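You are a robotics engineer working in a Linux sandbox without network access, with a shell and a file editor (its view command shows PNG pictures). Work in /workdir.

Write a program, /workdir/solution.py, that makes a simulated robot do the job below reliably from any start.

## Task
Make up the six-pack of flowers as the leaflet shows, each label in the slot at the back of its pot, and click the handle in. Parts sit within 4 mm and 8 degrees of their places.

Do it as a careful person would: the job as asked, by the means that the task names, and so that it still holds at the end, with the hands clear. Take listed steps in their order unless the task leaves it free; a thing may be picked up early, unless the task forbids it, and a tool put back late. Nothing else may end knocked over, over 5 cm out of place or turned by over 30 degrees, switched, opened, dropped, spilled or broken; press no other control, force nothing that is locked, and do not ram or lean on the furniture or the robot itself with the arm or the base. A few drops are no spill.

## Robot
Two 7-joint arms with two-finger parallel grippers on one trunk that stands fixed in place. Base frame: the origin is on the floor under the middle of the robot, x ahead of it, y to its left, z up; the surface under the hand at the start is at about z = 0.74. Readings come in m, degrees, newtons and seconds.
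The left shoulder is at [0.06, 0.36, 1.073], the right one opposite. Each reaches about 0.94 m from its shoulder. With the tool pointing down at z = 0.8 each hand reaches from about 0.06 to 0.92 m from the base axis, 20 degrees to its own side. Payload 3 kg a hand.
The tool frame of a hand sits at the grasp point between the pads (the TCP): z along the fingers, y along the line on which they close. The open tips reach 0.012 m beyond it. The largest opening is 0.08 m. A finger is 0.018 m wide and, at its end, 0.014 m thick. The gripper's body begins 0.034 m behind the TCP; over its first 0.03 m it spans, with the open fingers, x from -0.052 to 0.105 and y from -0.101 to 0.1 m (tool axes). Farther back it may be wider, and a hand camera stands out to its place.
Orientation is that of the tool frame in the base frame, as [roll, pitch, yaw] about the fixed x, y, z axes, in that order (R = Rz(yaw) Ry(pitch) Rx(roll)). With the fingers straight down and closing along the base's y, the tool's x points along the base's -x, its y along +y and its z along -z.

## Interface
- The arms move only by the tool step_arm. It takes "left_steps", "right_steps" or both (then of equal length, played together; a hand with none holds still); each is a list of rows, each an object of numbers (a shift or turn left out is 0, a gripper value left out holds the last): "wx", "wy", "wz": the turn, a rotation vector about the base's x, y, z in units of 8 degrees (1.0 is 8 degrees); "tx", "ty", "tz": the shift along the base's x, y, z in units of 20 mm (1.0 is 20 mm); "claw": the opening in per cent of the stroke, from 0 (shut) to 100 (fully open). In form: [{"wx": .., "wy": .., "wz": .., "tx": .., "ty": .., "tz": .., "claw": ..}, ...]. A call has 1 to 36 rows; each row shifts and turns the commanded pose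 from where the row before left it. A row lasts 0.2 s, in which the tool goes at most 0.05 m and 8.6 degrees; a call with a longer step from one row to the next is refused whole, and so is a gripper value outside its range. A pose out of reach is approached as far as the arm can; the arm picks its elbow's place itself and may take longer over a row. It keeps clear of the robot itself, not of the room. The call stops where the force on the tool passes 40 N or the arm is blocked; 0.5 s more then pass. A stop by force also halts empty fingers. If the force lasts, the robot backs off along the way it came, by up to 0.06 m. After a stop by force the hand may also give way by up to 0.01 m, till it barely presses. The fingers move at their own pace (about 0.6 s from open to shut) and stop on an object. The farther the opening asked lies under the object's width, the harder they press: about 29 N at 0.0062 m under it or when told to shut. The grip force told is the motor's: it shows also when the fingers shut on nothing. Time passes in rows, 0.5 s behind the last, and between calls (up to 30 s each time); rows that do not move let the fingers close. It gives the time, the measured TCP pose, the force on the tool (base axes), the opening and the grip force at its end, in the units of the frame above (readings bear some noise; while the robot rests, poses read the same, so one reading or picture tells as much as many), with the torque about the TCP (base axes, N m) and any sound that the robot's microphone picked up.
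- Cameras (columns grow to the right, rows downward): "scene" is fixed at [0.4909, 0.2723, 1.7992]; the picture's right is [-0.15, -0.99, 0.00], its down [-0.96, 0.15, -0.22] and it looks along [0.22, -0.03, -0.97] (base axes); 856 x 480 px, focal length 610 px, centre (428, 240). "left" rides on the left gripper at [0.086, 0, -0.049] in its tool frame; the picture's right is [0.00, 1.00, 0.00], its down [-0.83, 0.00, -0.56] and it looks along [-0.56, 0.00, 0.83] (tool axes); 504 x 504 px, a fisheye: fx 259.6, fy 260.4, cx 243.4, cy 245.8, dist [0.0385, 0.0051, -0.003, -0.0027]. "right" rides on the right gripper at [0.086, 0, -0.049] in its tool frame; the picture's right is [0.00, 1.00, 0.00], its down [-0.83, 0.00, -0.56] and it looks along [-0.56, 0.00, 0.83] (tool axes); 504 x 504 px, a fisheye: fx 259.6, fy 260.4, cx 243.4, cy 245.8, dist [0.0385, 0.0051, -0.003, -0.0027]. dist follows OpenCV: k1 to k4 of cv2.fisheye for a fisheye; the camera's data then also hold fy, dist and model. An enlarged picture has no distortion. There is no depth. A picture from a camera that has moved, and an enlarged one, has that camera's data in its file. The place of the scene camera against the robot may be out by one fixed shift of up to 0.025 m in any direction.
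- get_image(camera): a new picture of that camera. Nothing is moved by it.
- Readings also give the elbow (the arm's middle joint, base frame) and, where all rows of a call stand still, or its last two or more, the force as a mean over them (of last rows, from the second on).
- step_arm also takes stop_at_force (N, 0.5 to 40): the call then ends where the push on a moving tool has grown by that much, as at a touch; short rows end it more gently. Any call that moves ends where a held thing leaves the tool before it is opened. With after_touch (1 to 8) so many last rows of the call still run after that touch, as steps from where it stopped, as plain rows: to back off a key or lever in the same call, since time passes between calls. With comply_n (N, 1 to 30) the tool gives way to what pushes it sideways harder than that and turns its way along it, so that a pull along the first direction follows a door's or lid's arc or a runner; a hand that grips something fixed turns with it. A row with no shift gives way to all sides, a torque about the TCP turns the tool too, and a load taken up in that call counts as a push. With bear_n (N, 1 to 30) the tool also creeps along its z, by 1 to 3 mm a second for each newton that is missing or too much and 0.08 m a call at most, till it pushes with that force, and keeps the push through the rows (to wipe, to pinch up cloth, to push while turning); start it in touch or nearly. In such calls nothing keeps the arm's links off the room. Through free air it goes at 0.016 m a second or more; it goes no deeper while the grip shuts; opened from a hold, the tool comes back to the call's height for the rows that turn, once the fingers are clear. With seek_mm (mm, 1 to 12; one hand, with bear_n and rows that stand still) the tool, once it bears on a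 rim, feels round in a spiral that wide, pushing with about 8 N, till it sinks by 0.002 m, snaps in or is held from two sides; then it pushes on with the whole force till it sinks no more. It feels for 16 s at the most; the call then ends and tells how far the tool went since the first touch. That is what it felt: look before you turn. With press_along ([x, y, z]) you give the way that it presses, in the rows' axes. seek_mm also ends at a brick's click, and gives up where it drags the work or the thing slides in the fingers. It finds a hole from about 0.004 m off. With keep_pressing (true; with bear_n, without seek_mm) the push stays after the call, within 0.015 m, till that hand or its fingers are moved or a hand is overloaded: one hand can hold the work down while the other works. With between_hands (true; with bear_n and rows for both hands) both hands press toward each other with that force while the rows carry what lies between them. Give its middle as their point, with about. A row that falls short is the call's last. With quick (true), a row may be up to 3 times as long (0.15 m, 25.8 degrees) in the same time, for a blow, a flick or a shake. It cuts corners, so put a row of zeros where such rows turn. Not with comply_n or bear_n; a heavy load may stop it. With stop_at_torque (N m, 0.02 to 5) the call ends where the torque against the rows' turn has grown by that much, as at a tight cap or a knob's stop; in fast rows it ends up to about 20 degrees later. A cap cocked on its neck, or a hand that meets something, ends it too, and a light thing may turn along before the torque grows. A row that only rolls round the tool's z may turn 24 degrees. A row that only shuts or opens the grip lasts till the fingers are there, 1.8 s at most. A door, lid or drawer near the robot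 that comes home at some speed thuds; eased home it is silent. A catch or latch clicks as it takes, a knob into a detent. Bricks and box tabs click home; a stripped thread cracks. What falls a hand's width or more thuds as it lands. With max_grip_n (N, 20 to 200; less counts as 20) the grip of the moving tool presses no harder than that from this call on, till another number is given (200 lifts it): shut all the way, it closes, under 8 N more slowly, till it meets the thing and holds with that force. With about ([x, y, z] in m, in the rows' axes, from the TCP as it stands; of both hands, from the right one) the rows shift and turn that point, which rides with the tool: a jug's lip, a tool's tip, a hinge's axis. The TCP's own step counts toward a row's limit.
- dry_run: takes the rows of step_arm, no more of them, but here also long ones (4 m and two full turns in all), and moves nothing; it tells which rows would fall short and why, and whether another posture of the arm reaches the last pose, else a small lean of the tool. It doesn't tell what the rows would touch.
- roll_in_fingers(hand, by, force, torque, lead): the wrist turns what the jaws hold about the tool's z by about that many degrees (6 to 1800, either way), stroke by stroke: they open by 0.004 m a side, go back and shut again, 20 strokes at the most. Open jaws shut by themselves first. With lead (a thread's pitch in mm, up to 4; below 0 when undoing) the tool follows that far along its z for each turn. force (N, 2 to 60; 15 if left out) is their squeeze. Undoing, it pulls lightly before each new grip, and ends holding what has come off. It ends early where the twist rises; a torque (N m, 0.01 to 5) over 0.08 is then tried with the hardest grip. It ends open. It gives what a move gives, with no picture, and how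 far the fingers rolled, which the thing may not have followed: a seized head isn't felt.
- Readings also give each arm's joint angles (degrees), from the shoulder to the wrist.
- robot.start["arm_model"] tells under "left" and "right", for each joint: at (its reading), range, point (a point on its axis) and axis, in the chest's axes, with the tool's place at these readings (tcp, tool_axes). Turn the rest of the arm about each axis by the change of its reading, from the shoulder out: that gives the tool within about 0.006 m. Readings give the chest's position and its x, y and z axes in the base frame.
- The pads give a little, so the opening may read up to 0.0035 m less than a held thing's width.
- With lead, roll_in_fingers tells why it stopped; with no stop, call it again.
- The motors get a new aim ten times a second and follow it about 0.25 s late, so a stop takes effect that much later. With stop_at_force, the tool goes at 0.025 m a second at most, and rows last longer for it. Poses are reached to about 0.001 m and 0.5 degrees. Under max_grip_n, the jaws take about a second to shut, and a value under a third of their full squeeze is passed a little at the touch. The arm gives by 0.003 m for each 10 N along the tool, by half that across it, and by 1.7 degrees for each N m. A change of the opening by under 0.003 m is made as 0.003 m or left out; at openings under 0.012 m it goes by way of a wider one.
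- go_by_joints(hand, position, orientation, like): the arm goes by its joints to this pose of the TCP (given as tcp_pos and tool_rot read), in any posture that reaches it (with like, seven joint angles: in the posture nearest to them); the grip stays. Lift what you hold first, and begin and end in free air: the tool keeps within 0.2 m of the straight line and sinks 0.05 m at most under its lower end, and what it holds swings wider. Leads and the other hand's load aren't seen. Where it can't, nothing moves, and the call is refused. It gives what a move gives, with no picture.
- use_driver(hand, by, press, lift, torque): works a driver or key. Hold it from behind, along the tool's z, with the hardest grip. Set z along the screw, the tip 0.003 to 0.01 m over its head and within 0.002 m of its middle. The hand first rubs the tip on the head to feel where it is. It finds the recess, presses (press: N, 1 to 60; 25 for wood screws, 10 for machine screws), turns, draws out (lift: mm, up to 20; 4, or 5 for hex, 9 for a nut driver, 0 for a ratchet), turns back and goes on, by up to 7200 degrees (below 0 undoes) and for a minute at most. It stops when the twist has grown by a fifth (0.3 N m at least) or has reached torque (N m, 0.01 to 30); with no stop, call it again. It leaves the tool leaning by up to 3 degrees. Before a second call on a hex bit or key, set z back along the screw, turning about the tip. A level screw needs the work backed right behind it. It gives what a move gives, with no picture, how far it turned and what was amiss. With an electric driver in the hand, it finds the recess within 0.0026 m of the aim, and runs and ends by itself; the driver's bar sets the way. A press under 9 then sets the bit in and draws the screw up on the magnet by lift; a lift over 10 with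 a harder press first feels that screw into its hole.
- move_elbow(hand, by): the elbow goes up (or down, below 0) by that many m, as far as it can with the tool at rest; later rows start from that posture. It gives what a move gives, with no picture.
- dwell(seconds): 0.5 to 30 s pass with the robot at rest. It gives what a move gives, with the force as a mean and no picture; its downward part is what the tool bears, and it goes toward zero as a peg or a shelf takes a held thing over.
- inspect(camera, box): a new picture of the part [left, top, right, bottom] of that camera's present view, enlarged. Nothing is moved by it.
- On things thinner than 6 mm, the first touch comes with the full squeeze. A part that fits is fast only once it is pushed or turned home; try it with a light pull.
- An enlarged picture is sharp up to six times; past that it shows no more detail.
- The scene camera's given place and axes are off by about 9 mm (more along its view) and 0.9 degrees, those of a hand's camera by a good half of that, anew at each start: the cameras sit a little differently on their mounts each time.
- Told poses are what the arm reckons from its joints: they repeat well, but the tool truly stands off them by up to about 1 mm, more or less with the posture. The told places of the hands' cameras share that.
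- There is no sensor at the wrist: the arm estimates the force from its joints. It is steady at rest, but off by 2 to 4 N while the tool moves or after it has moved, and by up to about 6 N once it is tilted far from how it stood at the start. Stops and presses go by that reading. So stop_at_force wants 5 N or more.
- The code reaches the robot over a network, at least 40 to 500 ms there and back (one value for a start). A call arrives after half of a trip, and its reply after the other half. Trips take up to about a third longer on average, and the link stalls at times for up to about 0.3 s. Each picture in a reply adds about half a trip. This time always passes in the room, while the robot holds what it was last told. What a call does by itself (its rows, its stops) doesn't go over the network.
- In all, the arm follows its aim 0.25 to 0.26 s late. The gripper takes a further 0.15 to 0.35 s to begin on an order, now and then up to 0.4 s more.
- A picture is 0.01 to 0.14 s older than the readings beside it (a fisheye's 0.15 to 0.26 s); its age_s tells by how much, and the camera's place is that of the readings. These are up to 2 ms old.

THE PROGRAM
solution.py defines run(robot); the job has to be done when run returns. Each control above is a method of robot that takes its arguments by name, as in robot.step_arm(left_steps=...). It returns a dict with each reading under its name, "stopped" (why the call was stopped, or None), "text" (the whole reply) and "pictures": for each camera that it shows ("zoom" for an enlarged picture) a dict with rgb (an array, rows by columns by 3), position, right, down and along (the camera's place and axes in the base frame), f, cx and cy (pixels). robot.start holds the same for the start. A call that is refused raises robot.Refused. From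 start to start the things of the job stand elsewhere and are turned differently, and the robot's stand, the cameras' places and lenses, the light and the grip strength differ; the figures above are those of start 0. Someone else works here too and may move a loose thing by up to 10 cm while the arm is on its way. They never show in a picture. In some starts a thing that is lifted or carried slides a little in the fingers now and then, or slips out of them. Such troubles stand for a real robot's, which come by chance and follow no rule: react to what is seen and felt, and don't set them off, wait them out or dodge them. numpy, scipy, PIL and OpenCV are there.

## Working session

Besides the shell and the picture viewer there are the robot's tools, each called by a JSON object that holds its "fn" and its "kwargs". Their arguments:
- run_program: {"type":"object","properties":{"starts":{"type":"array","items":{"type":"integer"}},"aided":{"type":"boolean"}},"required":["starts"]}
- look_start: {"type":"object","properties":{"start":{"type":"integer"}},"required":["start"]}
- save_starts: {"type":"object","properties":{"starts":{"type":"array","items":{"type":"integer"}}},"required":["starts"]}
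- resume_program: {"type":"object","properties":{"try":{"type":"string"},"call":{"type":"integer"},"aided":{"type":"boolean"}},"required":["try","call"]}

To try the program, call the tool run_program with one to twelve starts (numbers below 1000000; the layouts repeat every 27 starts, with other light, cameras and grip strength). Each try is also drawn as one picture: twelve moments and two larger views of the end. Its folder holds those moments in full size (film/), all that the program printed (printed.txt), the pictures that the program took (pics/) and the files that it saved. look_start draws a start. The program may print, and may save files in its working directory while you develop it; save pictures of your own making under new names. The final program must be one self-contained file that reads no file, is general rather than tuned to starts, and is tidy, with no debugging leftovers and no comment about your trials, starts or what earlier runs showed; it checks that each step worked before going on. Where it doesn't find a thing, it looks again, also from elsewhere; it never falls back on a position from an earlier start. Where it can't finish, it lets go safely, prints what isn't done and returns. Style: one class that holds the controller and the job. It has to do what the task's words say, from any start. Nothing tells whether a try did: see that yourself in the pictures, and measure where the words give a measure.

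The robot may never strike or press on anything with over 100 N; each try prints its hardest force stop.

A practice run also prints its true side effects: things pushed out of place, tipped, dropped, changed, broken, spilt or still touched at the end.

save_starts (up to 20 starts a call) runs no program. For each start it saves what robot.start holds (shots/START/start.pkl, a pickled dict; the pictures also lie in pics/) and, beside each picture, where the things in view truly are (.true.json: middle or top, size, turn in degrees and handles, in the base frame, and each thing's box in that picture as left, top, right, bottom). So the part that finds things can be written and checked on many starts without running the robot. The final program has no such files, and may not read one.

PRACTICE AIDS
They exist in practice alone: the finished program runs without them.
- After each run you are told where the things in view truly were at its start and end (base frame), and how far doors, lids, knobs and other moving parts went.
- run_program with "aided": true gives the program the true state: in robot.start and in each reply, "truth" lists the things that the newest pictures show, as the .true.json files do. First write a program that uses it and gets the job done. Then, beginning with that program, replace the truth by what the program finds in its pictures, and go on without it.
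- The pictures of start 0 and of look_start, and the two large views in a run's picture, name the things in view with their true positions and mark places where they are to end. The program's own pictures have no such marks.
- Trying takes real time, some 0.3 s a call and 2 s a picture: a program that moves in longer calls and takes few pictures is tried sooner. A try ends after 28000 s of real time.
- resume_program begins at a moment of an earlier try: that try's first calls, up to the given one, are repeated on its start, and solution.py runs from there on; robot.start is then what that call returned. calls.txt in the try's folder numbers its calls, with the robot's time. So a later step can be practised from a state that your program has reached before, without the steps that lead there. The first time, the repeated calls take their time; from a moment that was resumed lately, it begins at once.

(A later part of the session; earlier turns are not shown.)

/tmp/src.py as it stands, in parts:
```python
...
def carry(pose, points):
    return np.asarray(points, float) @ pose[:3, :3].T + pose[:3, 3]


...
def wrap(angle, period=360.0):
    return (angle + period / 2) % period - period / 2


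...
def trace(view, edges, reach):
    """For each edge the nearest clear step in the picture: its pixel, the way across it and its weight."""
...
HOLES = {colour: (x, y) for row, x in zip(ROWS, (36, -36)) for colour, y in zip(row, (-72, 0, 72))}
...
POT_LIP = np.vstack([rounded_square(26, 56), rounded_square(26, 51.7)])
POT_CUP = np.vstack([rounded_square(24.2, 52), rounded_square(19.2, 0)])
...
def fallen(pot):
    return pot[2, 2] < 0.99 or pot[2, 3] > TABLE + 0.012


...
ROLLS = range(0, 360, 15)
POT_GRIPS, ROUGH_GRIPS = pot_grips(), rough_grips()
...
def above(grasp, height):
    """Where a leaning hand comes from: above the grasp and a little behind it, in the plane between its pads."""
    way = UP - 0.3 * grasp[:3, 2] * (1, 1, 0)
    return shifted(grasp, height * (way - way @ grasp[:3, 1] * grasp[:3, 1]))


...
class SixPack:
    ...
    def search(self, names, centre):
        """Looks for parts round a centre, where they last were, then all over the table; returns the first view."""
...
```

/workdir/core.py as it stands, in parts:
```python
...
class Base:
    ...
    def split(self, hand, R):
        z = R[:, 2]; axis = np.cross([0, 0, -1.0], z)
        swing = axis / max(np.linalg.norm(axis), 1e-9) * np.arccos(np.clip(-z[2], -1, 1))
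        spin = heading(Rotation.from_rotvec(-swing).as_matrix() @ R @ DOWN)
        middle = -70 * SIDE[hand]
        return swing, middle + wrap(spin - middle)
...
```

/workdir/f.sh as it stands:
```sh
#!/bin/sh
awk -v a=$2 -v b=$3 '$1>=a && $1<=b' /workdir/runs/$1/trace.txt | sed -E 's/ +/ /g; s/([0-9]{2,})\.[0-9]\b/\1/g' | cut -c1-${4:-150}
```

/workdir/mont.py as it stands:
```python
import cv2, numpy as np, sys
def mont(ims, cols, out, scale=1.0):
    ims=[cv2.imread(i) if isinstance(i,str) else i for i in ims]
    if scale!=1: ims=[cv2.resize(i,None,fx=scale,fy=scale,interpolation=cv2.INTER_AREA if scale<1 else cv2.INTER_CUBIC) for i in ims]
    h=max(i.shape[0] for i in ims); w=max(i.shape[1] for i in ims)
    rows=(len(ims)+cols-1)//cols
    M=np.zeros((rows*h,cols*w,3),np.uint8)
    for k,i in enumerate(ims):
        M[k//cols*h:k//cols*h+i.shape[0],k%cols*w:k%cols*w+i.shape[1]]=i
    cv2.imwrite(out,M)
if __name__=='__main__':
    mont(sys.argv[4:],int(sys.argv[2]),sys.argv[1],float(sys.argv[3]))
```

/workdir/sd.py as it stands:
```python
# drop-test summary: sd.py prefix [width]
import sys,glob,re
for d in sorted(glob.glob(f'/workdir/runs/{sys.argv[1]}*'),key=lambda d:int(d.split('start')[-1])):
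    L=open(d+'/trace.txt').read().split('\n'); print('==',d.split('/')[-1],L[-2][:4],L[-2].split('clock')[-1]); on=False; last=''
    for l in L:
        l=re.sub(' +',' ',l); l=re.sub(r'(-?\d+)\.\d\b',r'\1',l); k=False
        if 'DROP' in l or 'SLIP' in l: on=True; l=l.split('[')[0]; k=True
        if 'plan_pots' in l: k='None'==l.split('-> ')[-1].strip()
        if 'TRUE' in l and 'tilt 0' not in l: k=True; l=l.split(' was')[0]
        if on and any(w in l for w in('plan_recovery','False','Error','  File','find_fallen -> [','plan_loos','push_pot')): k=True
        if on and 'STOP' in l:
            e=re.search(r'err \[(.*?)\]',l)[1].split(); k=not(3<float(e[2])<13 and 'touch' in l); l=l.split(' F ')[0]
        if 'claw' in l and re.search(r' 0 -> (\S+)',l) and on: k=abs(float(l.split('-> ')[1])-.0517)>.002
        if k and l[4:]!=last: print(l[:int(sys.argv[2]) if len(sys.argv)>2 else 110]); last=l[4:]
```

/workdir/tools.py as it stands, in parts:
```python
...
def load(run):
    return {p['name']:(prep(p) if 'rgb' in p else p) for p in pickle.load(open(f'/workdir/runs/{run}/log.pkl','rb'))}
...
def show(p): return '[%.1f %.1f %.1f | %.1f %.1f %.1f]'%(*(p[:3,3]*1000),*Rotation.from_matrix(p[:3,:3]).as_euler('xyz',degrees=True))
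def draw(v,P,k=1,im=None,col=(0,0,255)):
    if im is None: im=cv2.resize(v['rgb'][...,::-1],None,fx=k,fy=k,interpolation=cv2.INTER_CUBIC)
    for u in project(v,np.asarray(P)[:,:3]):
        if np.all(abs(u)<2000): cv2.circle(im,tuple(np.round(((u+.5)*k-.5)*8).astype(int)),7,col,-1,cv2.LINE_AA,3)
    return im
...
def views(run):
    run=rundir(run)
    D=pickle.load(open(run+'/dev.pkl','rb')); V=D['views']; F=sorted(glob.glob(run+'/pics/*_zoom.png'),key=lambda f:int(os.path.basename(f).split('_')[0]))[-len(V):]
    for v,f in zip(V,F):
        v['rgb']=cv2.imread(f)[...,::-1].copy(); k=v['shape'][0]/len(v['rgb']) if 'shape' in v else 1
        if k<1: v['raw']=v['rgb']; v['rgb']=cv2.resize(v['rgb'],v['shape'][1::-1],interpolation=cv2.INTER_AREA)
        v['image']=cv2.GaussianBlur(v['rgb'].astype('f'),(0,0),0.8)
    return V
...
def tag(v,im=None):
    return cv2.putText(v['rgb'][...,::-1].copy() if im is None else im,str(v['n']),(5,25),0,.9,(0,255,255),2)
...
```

{"fn": "run_program", "kwargs": {"starts": [110,111,112], "aided": true}}

```text
start 110: the program ran to its end; ended at 1592 s after 439 calls; force stops 0; side effects: none; picture: runs/050_start110/film.png
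truly, at the start (base frame, m): plant carrier middle [0.746, 0.202, 0.758], turned -88.0 degrees; pot deck middle [0.727, 0.504, 0.758], turned -96.0 degrees; red flower middle [0.859, -0.079, 0.768], turned -92.0 degrees; red label middle [0.611, -0.034, 0.78], turned -86.0 degrees; yellow flower middle [0.735, -0.18, 0.768], turned -106.0 degrees; yellow label middle [0.666, -0.085, 0.78], turned -86.0 degrees; purple flower middle [0.764, 0.005, 0.768], turned -73.0 degrees; purple label middle [0.658, 0.024, 0.78], turned -86.0 degrees; white flower middle [0.826, -0.167, 0.768], turned -114.0 degrees; white label middle [0.618, -0.089, 0.78], turned -86.0 degrees; orange flower middle [0.757, -0.073, 0.768], turned -96.0 degrees; orange label middle [0.61, 0.021, 0.78], turned -86.0 degrees; pink flower middle [0.879, -0.002, 0.768], turned -94.0 degrees; pink label middle [0.662, -0.031, 0.78], turned -86.0 degrees; carrier handle middle [0.877, 0.459, 0.819], turned -88.0 degrees; yellow flower leaves middle [0.733, -0.178, 0.822], turned to 0.0 degrees (shut 0.0, open 75.0)
truly, at the end (base frame, m): plant carrier middle [0.746, 0.203, 0.758], turned -88.0 degrees; pot deck middle [0.746, 0.203, 0.771], turned -88.0 degrees; red flower middle [0.937, -0.045, 0.768], turned -132.0 degrees; red label middle [0.611, -0.034, 0.78], turned -86.0 degrees; yellow flower middle [0.781, 0.205, 0.773], turned -88.0 degrees; yellow label middle [0.662, -0.089, 0.78], turned -86.0 degrees; purple flower middle [0.784, 0.132, 0.773], turned -88.0 degrees; purple label middle [0.657, 0.024, 0.78], turned -86.0 degrees; white flower middle [0.675, -0.278, 0.768], turned 68.0 degrees; white label middle [0.617, -0.089, 0.78], turned -86.0 degrees; orange flower middle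 [0.675, -0.196, 0.768], turned -110.0 degrees; orange label middle [0.61, 0.021, 0.78], turned -86.0 degrees; pink flower middle [0.885, 0.012, 0.768], turned -93.0 degrees; pink label middle [0.661, -0.031, 0.78], turned -86.0 degrees; carrier handle middle [0.877, 0.459, 0.819], turned -88.0 degrees; deck rest middle [0.727, 0.504, 0.748], turned -96.0 degrees
truly, parts that move: yellow flower leaves turns from 0 (shut) to 75 (open) degrees: 0 at the start, 0 to 0.1 on the way, 0 at the end; purple flower leaves turns from 0 (shut) to 75 (open) degrees: -0 at the start, -0.2 to 1.7 on the way, -0 at the end; pink flower leaves turns from 0 (shut) to 75 (open) degrees: -0 at the start, -0 to -0 on the way, -0 at the end; white flower leaves turns from 0 (shut) to 75 (open) degrees: -0 at the start, -0.2 to -0 on the way, -0 at the end; orange flower leaves turns from 0 (shut) to 75 (open) degrees: -0 at the start, -0.5 to 2.2 on the way, -0 at the end; red flower leaves turns from 0 (shut) to 75 (open) degrees: 0 at the start, 0 to 0 on the way, 0 at the end
t the remaining pots")
RuntimeError: no way was found to set the remaining pots

Stopped: no way was found to set the remaining pots. Not done: red pot, pink pot, orange pot, white pot, purple label, yellow label, red label, pink label, orange label, white label, handle.

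start 111: the program ran to its end; ended at 1584 s after 470 calls; force stops 9, the hardest at 57 N; side effects: pack pot yellow was dropped, not set down; pack pot white was dropped, not set down; pack pot orange was dropped, not set down; pack pot red was dropped, not set down; pack pot purple was dropped, not set down; picture: runs/050_start111/film.png
truly, at the start (base frame, m): plant carrier middle [0.787, 0.207, 0.758], turned -89.0 degrees; pot deck middle [0.646, 0.51, 0.758], turned -83.0 degrees; red flower middle [0.824, -0.059, 0.768], turned -98.0 degrees; red label middle [0.623, -0.052, 0.78], turned -81.0 degrees; yellow flower middle [0.696, -0.208, 0.768], turned -114.0 degrees; yellow label middle [0.681, -0.099, 0.78], turned -81.0 degrees; purple flower middle [0.745, 0.025, 0.768], turned -89.0 degrees; purple label middle [0.665, 0.01, 0.78], turned -81.0 degrees; white flower middle [0.839, -0.184, 0.768], turned -102.0 degrees; white label middle [0.634, -0.106, 0.78], turned -81.0 degrees; orange flower middle [0.747, -0.064, 0.768], turned -100.0 degrees; orange label middle [0.617, 0.003, 0.78], turned -81.0 degrees; pink flower middle [0.846, 0.021, 0.768], turned -114.0 degrees; pink label middle [0.673, -0.045, 0.78], turned -81.0 degrees; carrier handle middle [0.854, 0.504, 0.819], turned -65.0 degrees; yellow flower leaves middle [0.693, -0.205, 0.822], turned to 0.0 degrees (shut 0.0, open 75.0)
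truly, at the end (base frame, m): plant carrier middle [0.789, 0.209, 0.758], turned -89.0 degrees; pot deck middle [0.789, 0.208, 0.771], turned -89.0 degrees; red flower middle [0.824, 0.281, 0.773], turned -89.0 degrees; red label middle [0.62, -0.056, 0.78], turned -80.0 degrees; yellow flower middle [0.825, 0.208, 0.773], turned -89.0 degrees; yellow label middle [0.68, -0.101, 0.78], turned -80.0 degrees; purple flower middle [0.717, -0.275, 0.768], turned -21.0 degrees; purple label middle [0.657, 0.004, 0.78], turned -80.0 degrees; white flower middle [0.945, -0.228, 0.763], turned -105.0 degrees; white label middle [0.632, -0.11, 0.78], turned -80.0 degrees; orange flower middle [0.638, 0.121, 0.768], turned -138.0 degrees; orange label middle [0.614, -0.003, 0.78], turned -80.0 degrees; pink flower middle [0.777, 0.407, 0.768], turned -90.0 degrees; pink label middle [0.666, -0.044, 0.78], turned -81.0 degrees; carrier handle middle [0.869, 0.509, 0.819], turned -64.0 degrees; deck rest middle [0.646, 0.51, 0.748], turned -83.0 degrees
truly, parts that move: yellow flower leaves turns from 0 (shut) to 75 (open) degrees: 0 at the start, -0.2 to 0 on the way, 0 at the end; purple flower leaves turns from 0 (shut) to 75 (open) degrees: -0 at the start, -0.5 to 0.2 on the way, 0 at the end; orange flower leaves turns from 0 (shut) to 75 (open) degrees: -0 at the start, -0 to 0.2 on the way, -0 at the end; pink flower leaves turns from 0 (shut) to 75 (open) degrees: -0 at the start, -0.2 to 0.1 on the way, -0 at the end; red flower leaves turns from 0 (shut) to 75 (open) degrees: 0 at the start, -0.1 to 0.6 on the way, 0 at the end; white flower leaves turns from 0 (shut) to 75 (open) degrees: -0 at the start, -0 to 0.1 on the way, 0 at the end
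t the remaining pots")
RuntimeError: no way was found to set the remaining pots

Stopped: no way was found to set the remaining pots. Not done: purple pot, pink pot, orange pot, white pot, purple label, yellow label, red label, pink label, orange label, white label, handle.

start 112: the program ran to its end; ended at 1323 s after 396 calls; force stops 0; side effects: pack pot white was dropped, not set down; pack pot red was dropped, not set down; pack pot orange was dropped, not set down; picture: runs/050_start112/film.png
truly, at the start (base frame, m): plant carrier middle [0.791, 0.197, 0.758], turned -94.0 degrees; pot deck middle [0.628, 0.484, 0.758], turned -87.0 degrees; red flower middle [0.834, -0.065, 0.768], turned -76.0 degrees; red label middle [0.594, -0.011, 0.78], turned -90.0 degrees; yellow flower middle [0.746, -0.191, 0.768], turned -102.0 degrees; yellow label middle [0.644, -0.066, 0.78], turned -90.0 degrees; purple flower middle [0.737, 0.008, 0.768], turned -92.0 degrees; purple label middle [0.644, 0.044, 0.78], turned -90.0 degrees; white flower middle [0.873, -0.139, 0.768], turned -89.0 degrees; white label middle [0.596, -0.066, 0.78], turned -90.0 degrees; orange flower middle [0.742, -0.087, 0.768], turned -86.0 degrees; orange label middle [0.596, 0.044, 0.78], turned -90.0 degrees; pink flower middle [0.843, 0.014, 0.768], turned -83.0 degrees; pink label middle [0.644, -0.011, 0.78], turned -90.0 degrees; carrier handle middle [0.829, 0.498, 0.819], turned -79.0 degrees; yellow flower leaves middle [0.743, -0.189, 0.822], turned to 0.0 degrees (shut 0.0, open 75.0)
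truly, at the end (base frame, m): plant carrier middle [0.792, 0.197, 0.758], turned -94.0 degrees; pot deck middle [0.792, 0.197, 0.771], turned -94.0 degrees; red flower middle [0.832, 0.266, 0.773], turned -94.0 degrees; red label middle [0.592, -0.011, 0.78], turned -89.0 degrees; yellow flower middle [0.828, 0.195, 0.773], turned -94.0 degrees; yellow label middle [0.644, -0.065, 0.78], turned -89.0 degrees; purple flower middle [0.823, 0.123, 0.773], turned -94.0 degrees; purple label middle [0.641, 0.045, 0.78], turned -89.0 degrees; white flower middle [0.917, -0.026, 0.763], turned -121.0 degrees; white label middle [0.596, -0.066, 0.78], turned -89.0 degrees; orange flower middle [0.756, 0.2, 0.773], turned -94.0 degrees; orange label middle [0.595, 0.044, 0.78], turned -89.0 degrees; pink flower middle [0.75, 0.128, 0.773], turned -94.0 degrees; pink label middle [0.644, -0.01, 0.78], turned -89.0 degrees; carrier handle middle [0.842, 0.501, 0.819], turned -78.0 degrees; deck rest middle [0.628, 0.484, 0.748], turned -87.0 degrees
truly, parts that move: yellow flower leaves turns from 0 (shut) to 75 (open) degrees: 0 at the start, -0.1 to 0.5 on the way, 0 at the end; purple flower leaves turns from 0 (shut) to 75 (open) degrees: -0 at the start, -0.1 to 0.9 on the way, -0 at the end; pink flower leaves turns from 0 (shut) to 75 (open) degrees: -0 at the start, -0.1 to 0.4 on the way, -0 at the end; orange flower leaves turns from 0 (shut) to 75 (open) degrees: -0 at the start, -0.2 to 0.5 on the way, -0 at the end; red flower leaves turns from 0 (shut) to 75 (open) degrees: 0 at the start, -0.5 to 0.2 on the way, 0 at the end; white flower leaves turns from 0 (shut) to 75 (open) degrees: -0 at the start, -0.1 to 0.5 on the way, 0.5 at the end
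t the remaining pots")
RuntimeError: no way was found to set the remaining pots

Stopped: no way was found to set the remaining pots. Not done: white pot, purple label, yellow label, red label, pink label, orange label, white label, handle.
```

```bash
cd /workdir && python3 sd.py 050 100 | grep -v "plan_loosening -> None" | head -150
```

```text
== 050_start110 439   1592
 50 DROP yellow 
 54 TRUE yellow flower [0.856, 0.061, 0.763] -93 tilt 83
 60 plan_recovery yellow -> ((yellow left [674 -277 740|0 0 -21]))
 75 < put_pot False
 85 < take_pot False
126 DROP white 
129 TRUE white flower [0.74, -0.143, 0.763] 5 tilt 83
135 plan_recovery white -> ((white left [674 -277 740|0 0 -21]))
151 plan_loosening -> ((orange right [854 -277 740|0 0 -18]))
159 DROP orange 
162 TRUE orange flower [0.723, -0.104, 0.766] -64 tilt 77
168 plan_recovery orange -> ((orange right [882 -287 758|0 82 161]))
174 claw right 0 -> 0.0423
181 TRUE orange flower [0.856, -0.278, 0.763] -109 tilt 83
181 plan_recovery orange -> ((orange right [824 -157 740|0 0 -16]))
206 DROP purple 
210 TRUE purple flower [0.698, -0.176, 0.763] -67 tilt 83
216 plan_recovery purple -> ((right [673 -167 795|180 0 -150] [743 -167 795|180 0 -150]))
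216 > push_pot right [673 -167 795|180 0 -150] [743 -167 795|180 0 -150]
220 < push_pot False
222 TRUE purple flower [0.767, -0.176, 0.763] -67 tilt 83
228 plan_recovery purple -> ((right [789 -226 772|180 0 180] [758 -152 772|180 0 180]))
228 > push_pot right [789 -226 772|180 0 180] [758 -152 772|180 0 180]
232 < push_pot False
234 TRUE purple flower [0.749, -0.103, 0.763] -72 tilt 83
240 plan_recovery purple -> ((right [750 -157 782|180 0 180] [750 -77 782|180 0 180]))
240 > push_pot right [750 -157 782|180 0 180] [750 -77 782|180 0 180]
244 < push_pot False
246 TRUE purple flower [0.747, -0.015, 0.763] -78 tilt 83
252 plan_recovery purple -> ((purple right [740 -187 758|-0 82 102]))
265 TRUE purple flower [0.735, -0.16, 0.763] 13 tilt 83
265 plan_recovery purple -> ((purple left [794 2 740|0 0 -12]))
274 SLIP 
278 TRUE purple flower [0.818, -0.112, 0.763] 87 tilt 83
284 plan_recovery purple -> ((purple left [794 2 740|0 0 -12]))
291 claw left 0 -> 0
293 < take_pot False
296 TRUE purple flower [0.843, -0.096, 0.763] 90 tilt 83
308 plan_recovery purple -> ((purple right [814 -16 758|-0 82 -133]))
313 move right STOP [834 -90 796|-165 -1 -92] err [-3 0 13]
314 < take_pot False
328 plan_recovery purple -> ((purple right [814 -16 758|-0 82 -133]))
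334 claw right 0 -> 0.0161
336 < take_pot False
338 TRUE purple flower [0.862, -0.09, 0.763] 84 tilt 83
344 plan_recovery purple -> ((purple right [814 24 758|-0 82 -132]))
350 claw right 0 -> 0.009
352 < take_pot False
354 TRUE purple flower [0.886, -0.082, 0.763] 83 tilt 83
360 plan_recovery purple -> None
376 plan_recovery purple -> ((orange right [674 -197 740|0 0 -19]))
389 plan_recovery purple -> ((purple right [830 -307 758|-0 82 101]))
395 claw right 0 -> 0.0481
402 TRUE purple flower [0.825, -0.278, 0.763] 99 tilt 83
402 plan_recovery purple -> ((purple right [824 -77 740|0 0 -14]))
435 plan_pots -> None
438 plan_pots -> None
438 Error RuntimeError('no way was found to set the remaining pots')
== 050_start111 470   1584
 58 DROP yellow 
 62 TRUE yellow flower [0.71, -0.014, 0.776] 52 tilt 63
 68 plan_recovery yellow -> ((purple left [656 207 740|0 0 -6]))
 77 DROP purple 
 82 TRUE yellow flower [0.712, -0.028, 0.776] 39 tilt 59
 82 TRUE purple flower [0.698, 0.038, 0.777] 55 tilt 63
103 plan_recovery purple -> ((purple left [685 163 758|0 82 171]))
110 claw left 0 -> 0.0468
114 move left STOP [684 162 783|179 -12 171] err [ 0 -0 19]
117 TRUE purple flower [0.643, 0.178, 0.763] -13 tilt 83
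117 < put_pot False
135 plan_recovery purple -> ((purple right [656 207 740|0 0 -6]))
151 plan_recovery yellow -> ((pink left [776 407 740|0 0 0]))
159 DROP pink 
163 TRUE pink flower [0.824, 0.392, 0.763] 79 tilt 83
178 plan_recovery yellow -> ((orange right [626 287 740|0 0 -3]))
186 DROP orange 
190 TRUE purple flower [0.641, 0.241, 0.763] -155 tilt 83
211 plan_recovery purple -> ((purple left [716 -272 740|0 0 -20]))
225 plan_recovery yellow -> ((yellow right [656 247 740|0 0 -4]))
234 claw right 0 -> 0.048
242 plan_recovery pink -> ((pink left [821 381 758|-0 82 120]))
251 claw left 0 -> 0.0417
254 move left STOP [827 384 852|174 2 120] err [ 7 2. 21]
255 move left STOP [834 387 849|172 3 119] err [14 4 43]
256 move left STOP [835 387 849|172 3 119] err [15 4 86]
258 move left STOP [827 383 852|174 2 120] err [ 7 0 21]
259 move left STOP [834 386 849|172 2 119] err [14 3 43]
260 move left STOP [835 386 850|172 2 119] err [14 3 87. ]
262 move left STOP [827 385 853|175 2 120] err [ 7 2 22]
263 move left STOP [834 387 849|172 2 119] err [14 4 43]
264 move left STOP [835 386 850|172 3 120] err [15 4. 87. ]
267 < put_pot False
281 plan_recovery pink -> ((pink left [821 381 758|-0 82 120]))
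287 claw left 0 -> 0.048
290 move left STOP [816 413 859|172 -24 124] err [12 1 24. ]
291 move left STOP [823 414 856|170 -23 125] err [19 2 46]
292 move left STOP [823 414 855|169 -23 125] err [19 2 88]
294 move left STOP [818 413 859|173 -24 124] err [14 2 24]
295 move left STOP [825 414 856|170 -23 125] err [21 2 45]
296 move left STOP [824 414 855|169 -23 125] err [21. 2 88]
302 TRUE pink flower [0.807, 0.406, 0.763] 121 tilt 83
302 TRUE carrier handle [0.869, 0.509, 0.819] 26 tilt 12
302 plan_recovery pink -> ((pink left [776 407 740|0 0 0]))
341 DROP red 
345 TRUE red flower [0.736, 0.057, 0.763] 157 tilt 83
356 plan_recovery red -> ((right [699 65 795|180 0 180] [745 19 795|180 0 180]))
356 > push_pot right [699 65 795|180 0 180] [745 19 795|180 0 180]
360 < push_pot False
373 plan_recovery red -> ((red left [642 312 758|0 82 -123]))
386 TRUE red flower [0.629, 0.289, 0.763] 146 tilt 83
386 plan_recovery red -> ((red right [656 247 740|0 0 -4]))
427 DROP white 
430 TRUE white flower [0.945, -0.228, 0.763] -15 tilt 83
441 plan_recovery white -> None
469 Error RuntimeError('no way was found to set the remaining pots')
== 050_start112 396   1323
 54 DROP purple 
 58 TRUE purple flower [0.792, 0.023, 0.772] 17 tilt 56
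 64 plan_recovery purple -> ((purple left [670 234 758|0 82 174]))
 71 claw left 0 -> 0.0419
 79 TRUE purple flower [0.642, 0.238, 0.763] 174 tilt 83
 79 plan_recovery purple -> ((purple right [670 236 740|0 0 -5]))
117 DROP orange 
121 TRUE orange flower [0.772, 0.397, 0.763] -136 tilt 83
132 plan_recovery orange -> ((orange left [669 193 758|0 82 172]))
134 TRUE carrier handle [0.842, 0.501, 0.819] 12 tilt 12
138 claw left 0 -> 0.0419
145 TRUE orange flower [0.642, 0.196, 0.763] 83 tilt 83
145 plan_recovery orange -> ((orange right [670 196 740|0 0 -6]))
169 DROP yellow 
173 TRUE yellow flower [0.699, 0.062, 0.763] -115 tilt 83
182 plan_recovery yellow -> ((left [657 105 782|180 0 -150] [717 45 782|180 0 -150]))
182 > push_pot left [657 105 782|180 0 -150] [717 45 782|180 0 -150]
187 < push_pot False
190 TRUE yellow flower [0.75, 0.012, 0.763] -129 tilt 83
196 plan_recovery yellow -> ((yellow left [610 274 758|-0 82 175]))
210 TRUE yellow flower [0.582, 0.276, 0.763] 86 tilt 83
210 plan_recovery yellow -> ((yellow right [640 276 740|0 0 -3]))
252 DROP red 
255 TRUE red flower [0.792, -0.152, 0.763] -42 tilt 83
264 plan_recovery red -> ((red right [640 276 740|0 0 -3]))
321 DROP pink 
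330 < take_pot False
370 DROP white 
373 TRUE white flower [0.917, -0.026, 0.763] -31 tilt 83
379 plan_recovery white -> None
395 Error RuntimeError('no way was found to set the remaining pots')
```

```bash
cd /workdir && grep -h "STOP" runs/0[345]*/trace.txt | grep -v touch | sed -E 's/.* w [0-9.e-]+ //; s/^[0-9]+ //; s/[0-9]+/N/g' | cut -c1-110 | sort | uniq -c; grep -c "passed its limit\|blocked" runs/0[345]*/trace.txt | grep -v ":0"; ./f.sh 050_start110 284 354 | grep "match v\|find_fallen.*\[\|TRUE\|claw"; python3 - <<'E'
from tools import *
V=views('050:110'); W=[v for v in V if v['call'] in (289,312,332,348,393)]
for v in W: print(v['call'],show(v['tool']),show(v['at']['purple']))
mont([tag(v,draw(v,carry(v['at']['purple'],np.vstack([POT_LIP,POT_CUP])),1.5)) for v in W],5,'v/a.png',1)
E
```

```text
      1 (left hand): the arm was blocked (forearm on something out
     13 (left hand): the force on the tool passed its limit at N N (the readings are from after the 
      1 (right hand): the force on the tool passed its limit at N N (the readings are from after the
runs/031_start66/trace.txt:1
runs/037_start83/trace.txt:2
runs/043_start81/trace.txt:1
runs/043_start82/trace.txt:1
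runs/046_start97/trace.txt:1
runs/050_start111/trace.txt:9
284 find_fallen 0.2576 -> [816 -139 758|-0.0 82 86]
287 match v88 purple [814 -138 758|-0.0 82 86] 0.54
289 match v89 purple [815 -137 758|-0.0 82 86] 0.57
291 claw left 0 -> 0
292 claw left 0.0798 -> 0.0798
296 TRUE red flower [0.897, -0.061, 0.768] -46 tilt 0 was [0.886, -0.064, 0.768]
296 TRUE purple flower [0.843, -0.096, 0.763] 90 tilt 83 was [0.818, -0.112, 0.763]
302 find_fallen 0.2576 -> [842 -123 758|-0.0 82 89]
308 find_fallen 0.2576 -> [674 -279 740|0.2 0.3 68]
310 match v97 purple [843 -127 758|-0.0 82 90] 0.64
312 match v98 purple [842 -124 758|0.0 82 89] 0.62
322 find_fallen 0.2576 -> [842 -124 758|-0.0 82 89]
328 find_fallen 0.2576 -> [674 -278 740|-0.2 0.6 -22]
330 match v106 purple [843 -123 758|-0.0 82 89] 0.74
332 match v107 purple [842 -124 758|-0.0 82 89] 0.63
334 claw right 0 -> 0.0161
335 claw right 0.08 -> 0.0796
338 TRUE red flower [0.913, -0.055, 0.768] -51 tilt 0 was [0.898, -0.061, 0.768]
338 TRUE purple flower [0.862, -0.09, 0.763] 84 tilt 83 was [0.843, -0.096, 0.763]
344 find_fallen 0.2576 -> [859 -118 758|0.0 82 84]
346 match v112 purple [858 -121 758|0.0 82 84] 0.71
348 match v113 purple [859 -118 758|-0.0 82 84] 0.56
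350 claw right 0 -> 0.009
351 claw right 0.0798 -> 0.0794
354 TRUE red flower [0.937, -0.045, 0.768] -42 tilt 0 was [0.913, -0.055, 0.768]
354 TRUE purple flower [0.886, -0.082, 0.763] 83 tilt 83 was [0.862, -0.09, 0.763]
289 [791.8 -81.3 817.1 | 145.0 30.8 62.4] [816.3 -139.6 758.8 | -0.0 82.2 86.6]
312 [829.2 -90.6 816.7 | -165.0 -1.6 -92.9] [842.9 -123.9 758.8 | -0.0 82.2 89.6]
332 [814.3 -70.0 816.5 | -149.2 -13.7 -103.3] [842.9 -124.1 758.8 | -0.0 82.2 89.5]
348 [832.9 -79.1 814.1 | -149.5 -13.6 -108.1] [859.1 -118.6 758.8 | 0.0 82.2 84.3]
393 [871.1 -94.9 807.1 | -163.5 27.2 -91.5] [882.2 -110.2 758.8 | 0.0 82.2 83.1]
```

View /workdir/v/a.png

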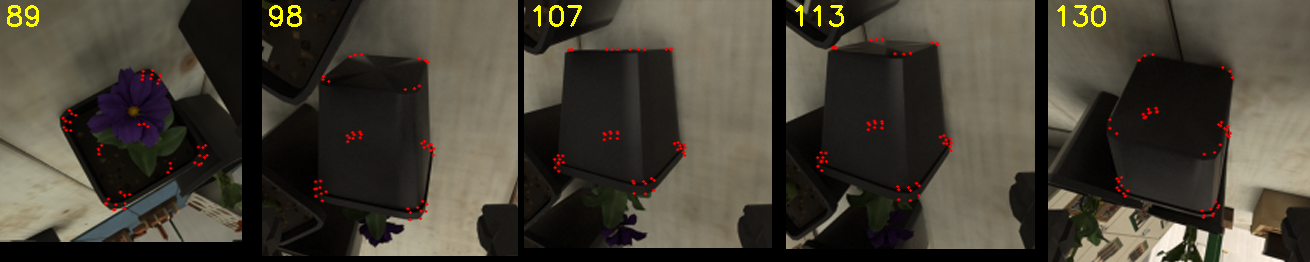

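```bash
cd /workdir && cat > t50.py <<'E'
from tools import *
import re,collections
leans = (30, 45, 55, 65, 80, 95, 110, 130, 155)
K=list(product(ROLLS, (0, 180), leans, (4, 12, 20, 26), (53, 36, 20, 4))); R=collections.defaultdict(list)
for d in sorted(glob.glob('runs/0[345]*')):
    try: V=pickle.load(open(d+'/dev.pkl','rb'))['views']; L=open(d+'/trace.txt').read().split('\n')
    except: continue
    for i,l in enumerate(L[:-1]):
        m=re.search(r'match v(\d+) (\w+) \[',l); n=re.search(r'claw \w+ 0 -> (\S+)',L[i+1])
        if m and m[2] in HOLES and (n or 'STOP' in L[i+1]):
            v=V[int(m[1])]; p=v['at'].get(m[2])
            if p is None or not fallen(p): continue
            e=[abs(above(p@g,0.035)-v['tool'])[:3]@np.array([.1,.1,.1,1]) for g,_ in ROUGH_GRIPS]; k=np.argmin(np.sum(e,1))
            R[abs(wrap(K[k][0],90)),K[k][3]].append((round(float(n[1])*1000) if n else 'S'))
for k in sorted(R): print(k,R[k])
E
python3 t50.py; grep -B4 -A3 "passed its limit\|blocked" runs/031_start66/trace.txt runs/037_start83/trace.txt runs/043_start8[12]/trace.txt -h | sed -E 's/ +/ /g; s/([0-9]{2,})\.[0-9]\b/\1/g' | cut -c1-140
```

```text
(0.0, 12) [52, 48, 52, 48, 52, 52, 52, 52, 52, 52, 52, 52, 52, 52, 52, 52, 52, 52, 52, 52, 52, 52, 42, 52, 52, 42, 48, 52, 52, 42, 52, 42, 52, 52, 52, 52]
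(0.0, 20) [52, 52, 52, 52, 52, 52, 52, 52, 52, 52, 52, 52, 52, 52, 52, 52, 48, 52]
(0.0, 26) [52, 52, 51, 51, 52]
(15.0, 12) [54, 52, 52, 48]
(15.0, 20) [54, 54, 55, 54, 54, 53, 54, 51, 'S']
(15.0, 26) [54]
(30.0, 12) [47]
(30.0, 26) [0, 16, 9]
 13 > take_pot red left None
 15 match v4 red [837 -85 740|0.0 0.0 -17] 0.98
 15 match v4 red slot [853 -90 791|0.0 0.0 -17] 1.00
 17 match v5 red [837 -86 740|0.0 0.0 -17] 0.85
 18 move left STOP [828 -82 803|179 -45 -17] err [-1.9 1.4 8.2] F [ 1.5 -1.4 2.4] w 0.0696 2 (left hand): the arm was blocked (forearm on so
 19 < take_pot False
 19 > search (red pink orange white)
 22 < search v6
--
 14 T white label [0.74, 0.031, 0.741] 47 90
 16 label [714 5.6 740|-29 90 17] 0.585 0.5814
 16 grip [756 50 755|-180 -30 -133] 2 0
 18 move left SHORT [750 56 815|176 -27 -132] err [-6.3 6.6 30] F [ 5. -0.3 31] w 0.035 
 19 move left STOP [749 58 814|175 -27 -131] err [-7.5 8.3 29. ] F [ 1.4 -2.5 -1.1] w 0.035 1 (left hand): the force on the tool passed its 
 20 move left STOP [750 57 814|175 -27 -131] err [-6.4 7.2 65] F [ 1.6 -1.3 0.8] w 0.035 1 (left hand): touch; the commanded pose now li
 20 touch [750 57 814|175 -27 -131] [ 1.6 -1.3 0.8]
 21 claw left 0 -> 0
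--
 32 label [714 6.0 740|-49 90 -2.8] 0.5839 0.5736
 32 grip [758 52 755|-180 -45 -133] 2 0
 34 move left SHORT [732 66 826|177 -42 -132] err [-25 14 40] F [ 5.4 -3.5 31] w 0.035 
 35 move left SHORT [733 66 825|177 -42 -131] err [-25 14. 40] F [ 3.3 -2.9 34] w 0.035 
 36 move left STOP [733 65 825|176 -41 -131] err [-25 13 76] F [-0.3 -1.1 5. ] w 0.035 2 (left hand): the force on the tool passed its limit
 36 touch [733 65 825|176 -41 -131] [-0.3 -1.1 5. ]
 37 claw left 0 -> 0
 39 w 0
--
389 match_tumbled white label 0.62 -> [614 216 741|-89 85 113]
390 match v126 carrier [751 229 740|0.0 0.0 -11] 0.77
390 plan_regain white label -> (white label left [0.0 0.0 13|180 0.0 -60] ([7.8 18 0.0|0.0 0.0 2.8] [15 36 0.0|0.0 0.0 11] [23 55 0.0|0.0 0.
390 > drag_label white label left [0.0 0.0 13|180 0.0 -60]
392 move left STOP [582 203 753|179 -0.1 142] err [0.1 0.1 7.8] F [1.2 0.5 2.4] w 0 2 (left hand): the force on the tool passed its limit at
394 < drag_label False
394 < set_label False
394 > set_label white
--
463 match v147 carrier [707 217 740|-0.0 0.0 8.8] 0.90
463 plan_regain handle -> (handle left [-6.0 117 110|180 -90 0.0] 0.008 [695 -337 749|-90 90 0.0])
463 > lay_stray handle left [-6.0 117 110|180 -90 0.0]
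463 > take_stray handle [711 280 717|0.6 77 -5.6] left
465 move left STOP [826 385 753|-179 -12 -6.2] err [-2.8 0.2 6. ] F [-1.1 -0.8 2.9] w 0.0163 2 (left hand): the force on the tool passed its
466 < take_stray False
466 < lay_stray False
466 < fit_handle False
```

```bash
cd /workdir && for d in runs/04[5678]_*; do grep -B1 -A1 "heard:.*\(snap\|click\)" $d/trace.txt | sed -E 's/ +/ /g; s/\[[^]]*\|[^]]*\]//' | cut -c1-62 | tr '\n' '|'; echo; done
```

```text
338 move left STOP  err [ 0.9 -0.1 6.2] F [ 0.7 -1.9 0.4] w 0.|340 TEXT heard: snap|341 claw left 0.04 -> 0.0405|
353 move left STOP  err [ 0. -0.3 5.5] F [-1. 1. 2.4] w 0.0174|354 TEXT heard: snap|355 claw left 0.04 -> 0.0403|
330 move left STOP  err [0.9 0.9 5.6] F [-0.3 0.2 1. ] w 0.017|331 TEXT heard: snap|332 claw left 0.04 -> 0.0403|

251 move left STOP  err [0.9 0.2 5.8] F [-0.1 -1. -1.1] w 0.01|253 TEXT heard: snap|254 claw left 0.04 -> 0.0403|
301 move left STOP  err [0.1 0.4 5.8] F [-0.3 -1.5 -0.1] w 0.0|303 TEXT heard: snap|304 claw left 0.04 -> 0.0404|
288 move left STOP  err [0.6 0.1 6.6] F [-1.3 -2.4 1.7] w 0.01|290 TEXT heard: snap|291 claw left 0.04 -> 0.0404|
325 move left STOP  err [ 0.2 -0.3 5.8] F [ 0.4 -0.7 0.5] w 0.|327 TEXT heard: snap|328 claw left 0.04 -> 0.0403|
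283 move left STOP  err [0. 0.2 6.4] F [-1.2 1.9 -2.3] w 0.017|284 TEXT heard: snap|285 claw left 0.04 -> 0.0403|
314 move left STOP  err [1.1 0.1 5.5] F [-0.8 -1.2 -0.1] w 0.0|316 TEXT heard: snap|317 claw left 0.04 -> 0.0403|

417 move left STOP  err [ 0.5 -0.8 6.3] F [-0.1 -1.1 1.6] w 0.|419 TEXT heard: snap|420 claw left 0.04 -> 0.0401|
455 move left STOP  err [ 0.7 -0.3 5.7] F [-1.4 1.8 1.2] w 0.0|457 TEXT heard: snap|458 claw left 0.04 -> 0.0405|
513 move left STOP  err [0.2 0.3 6.1] F [-0.7 0.8 -1.4] w 0.01|514 TEXT heard: snap|515 claw left 0.04 -> 0.0402|
654 move left STOP  err [0.4 0.2 5.6] F [-0.6 1.3 0.2] w 0.017|656 TEXT heard: snap|657 claw left 0.04 -> 0.0403|
```

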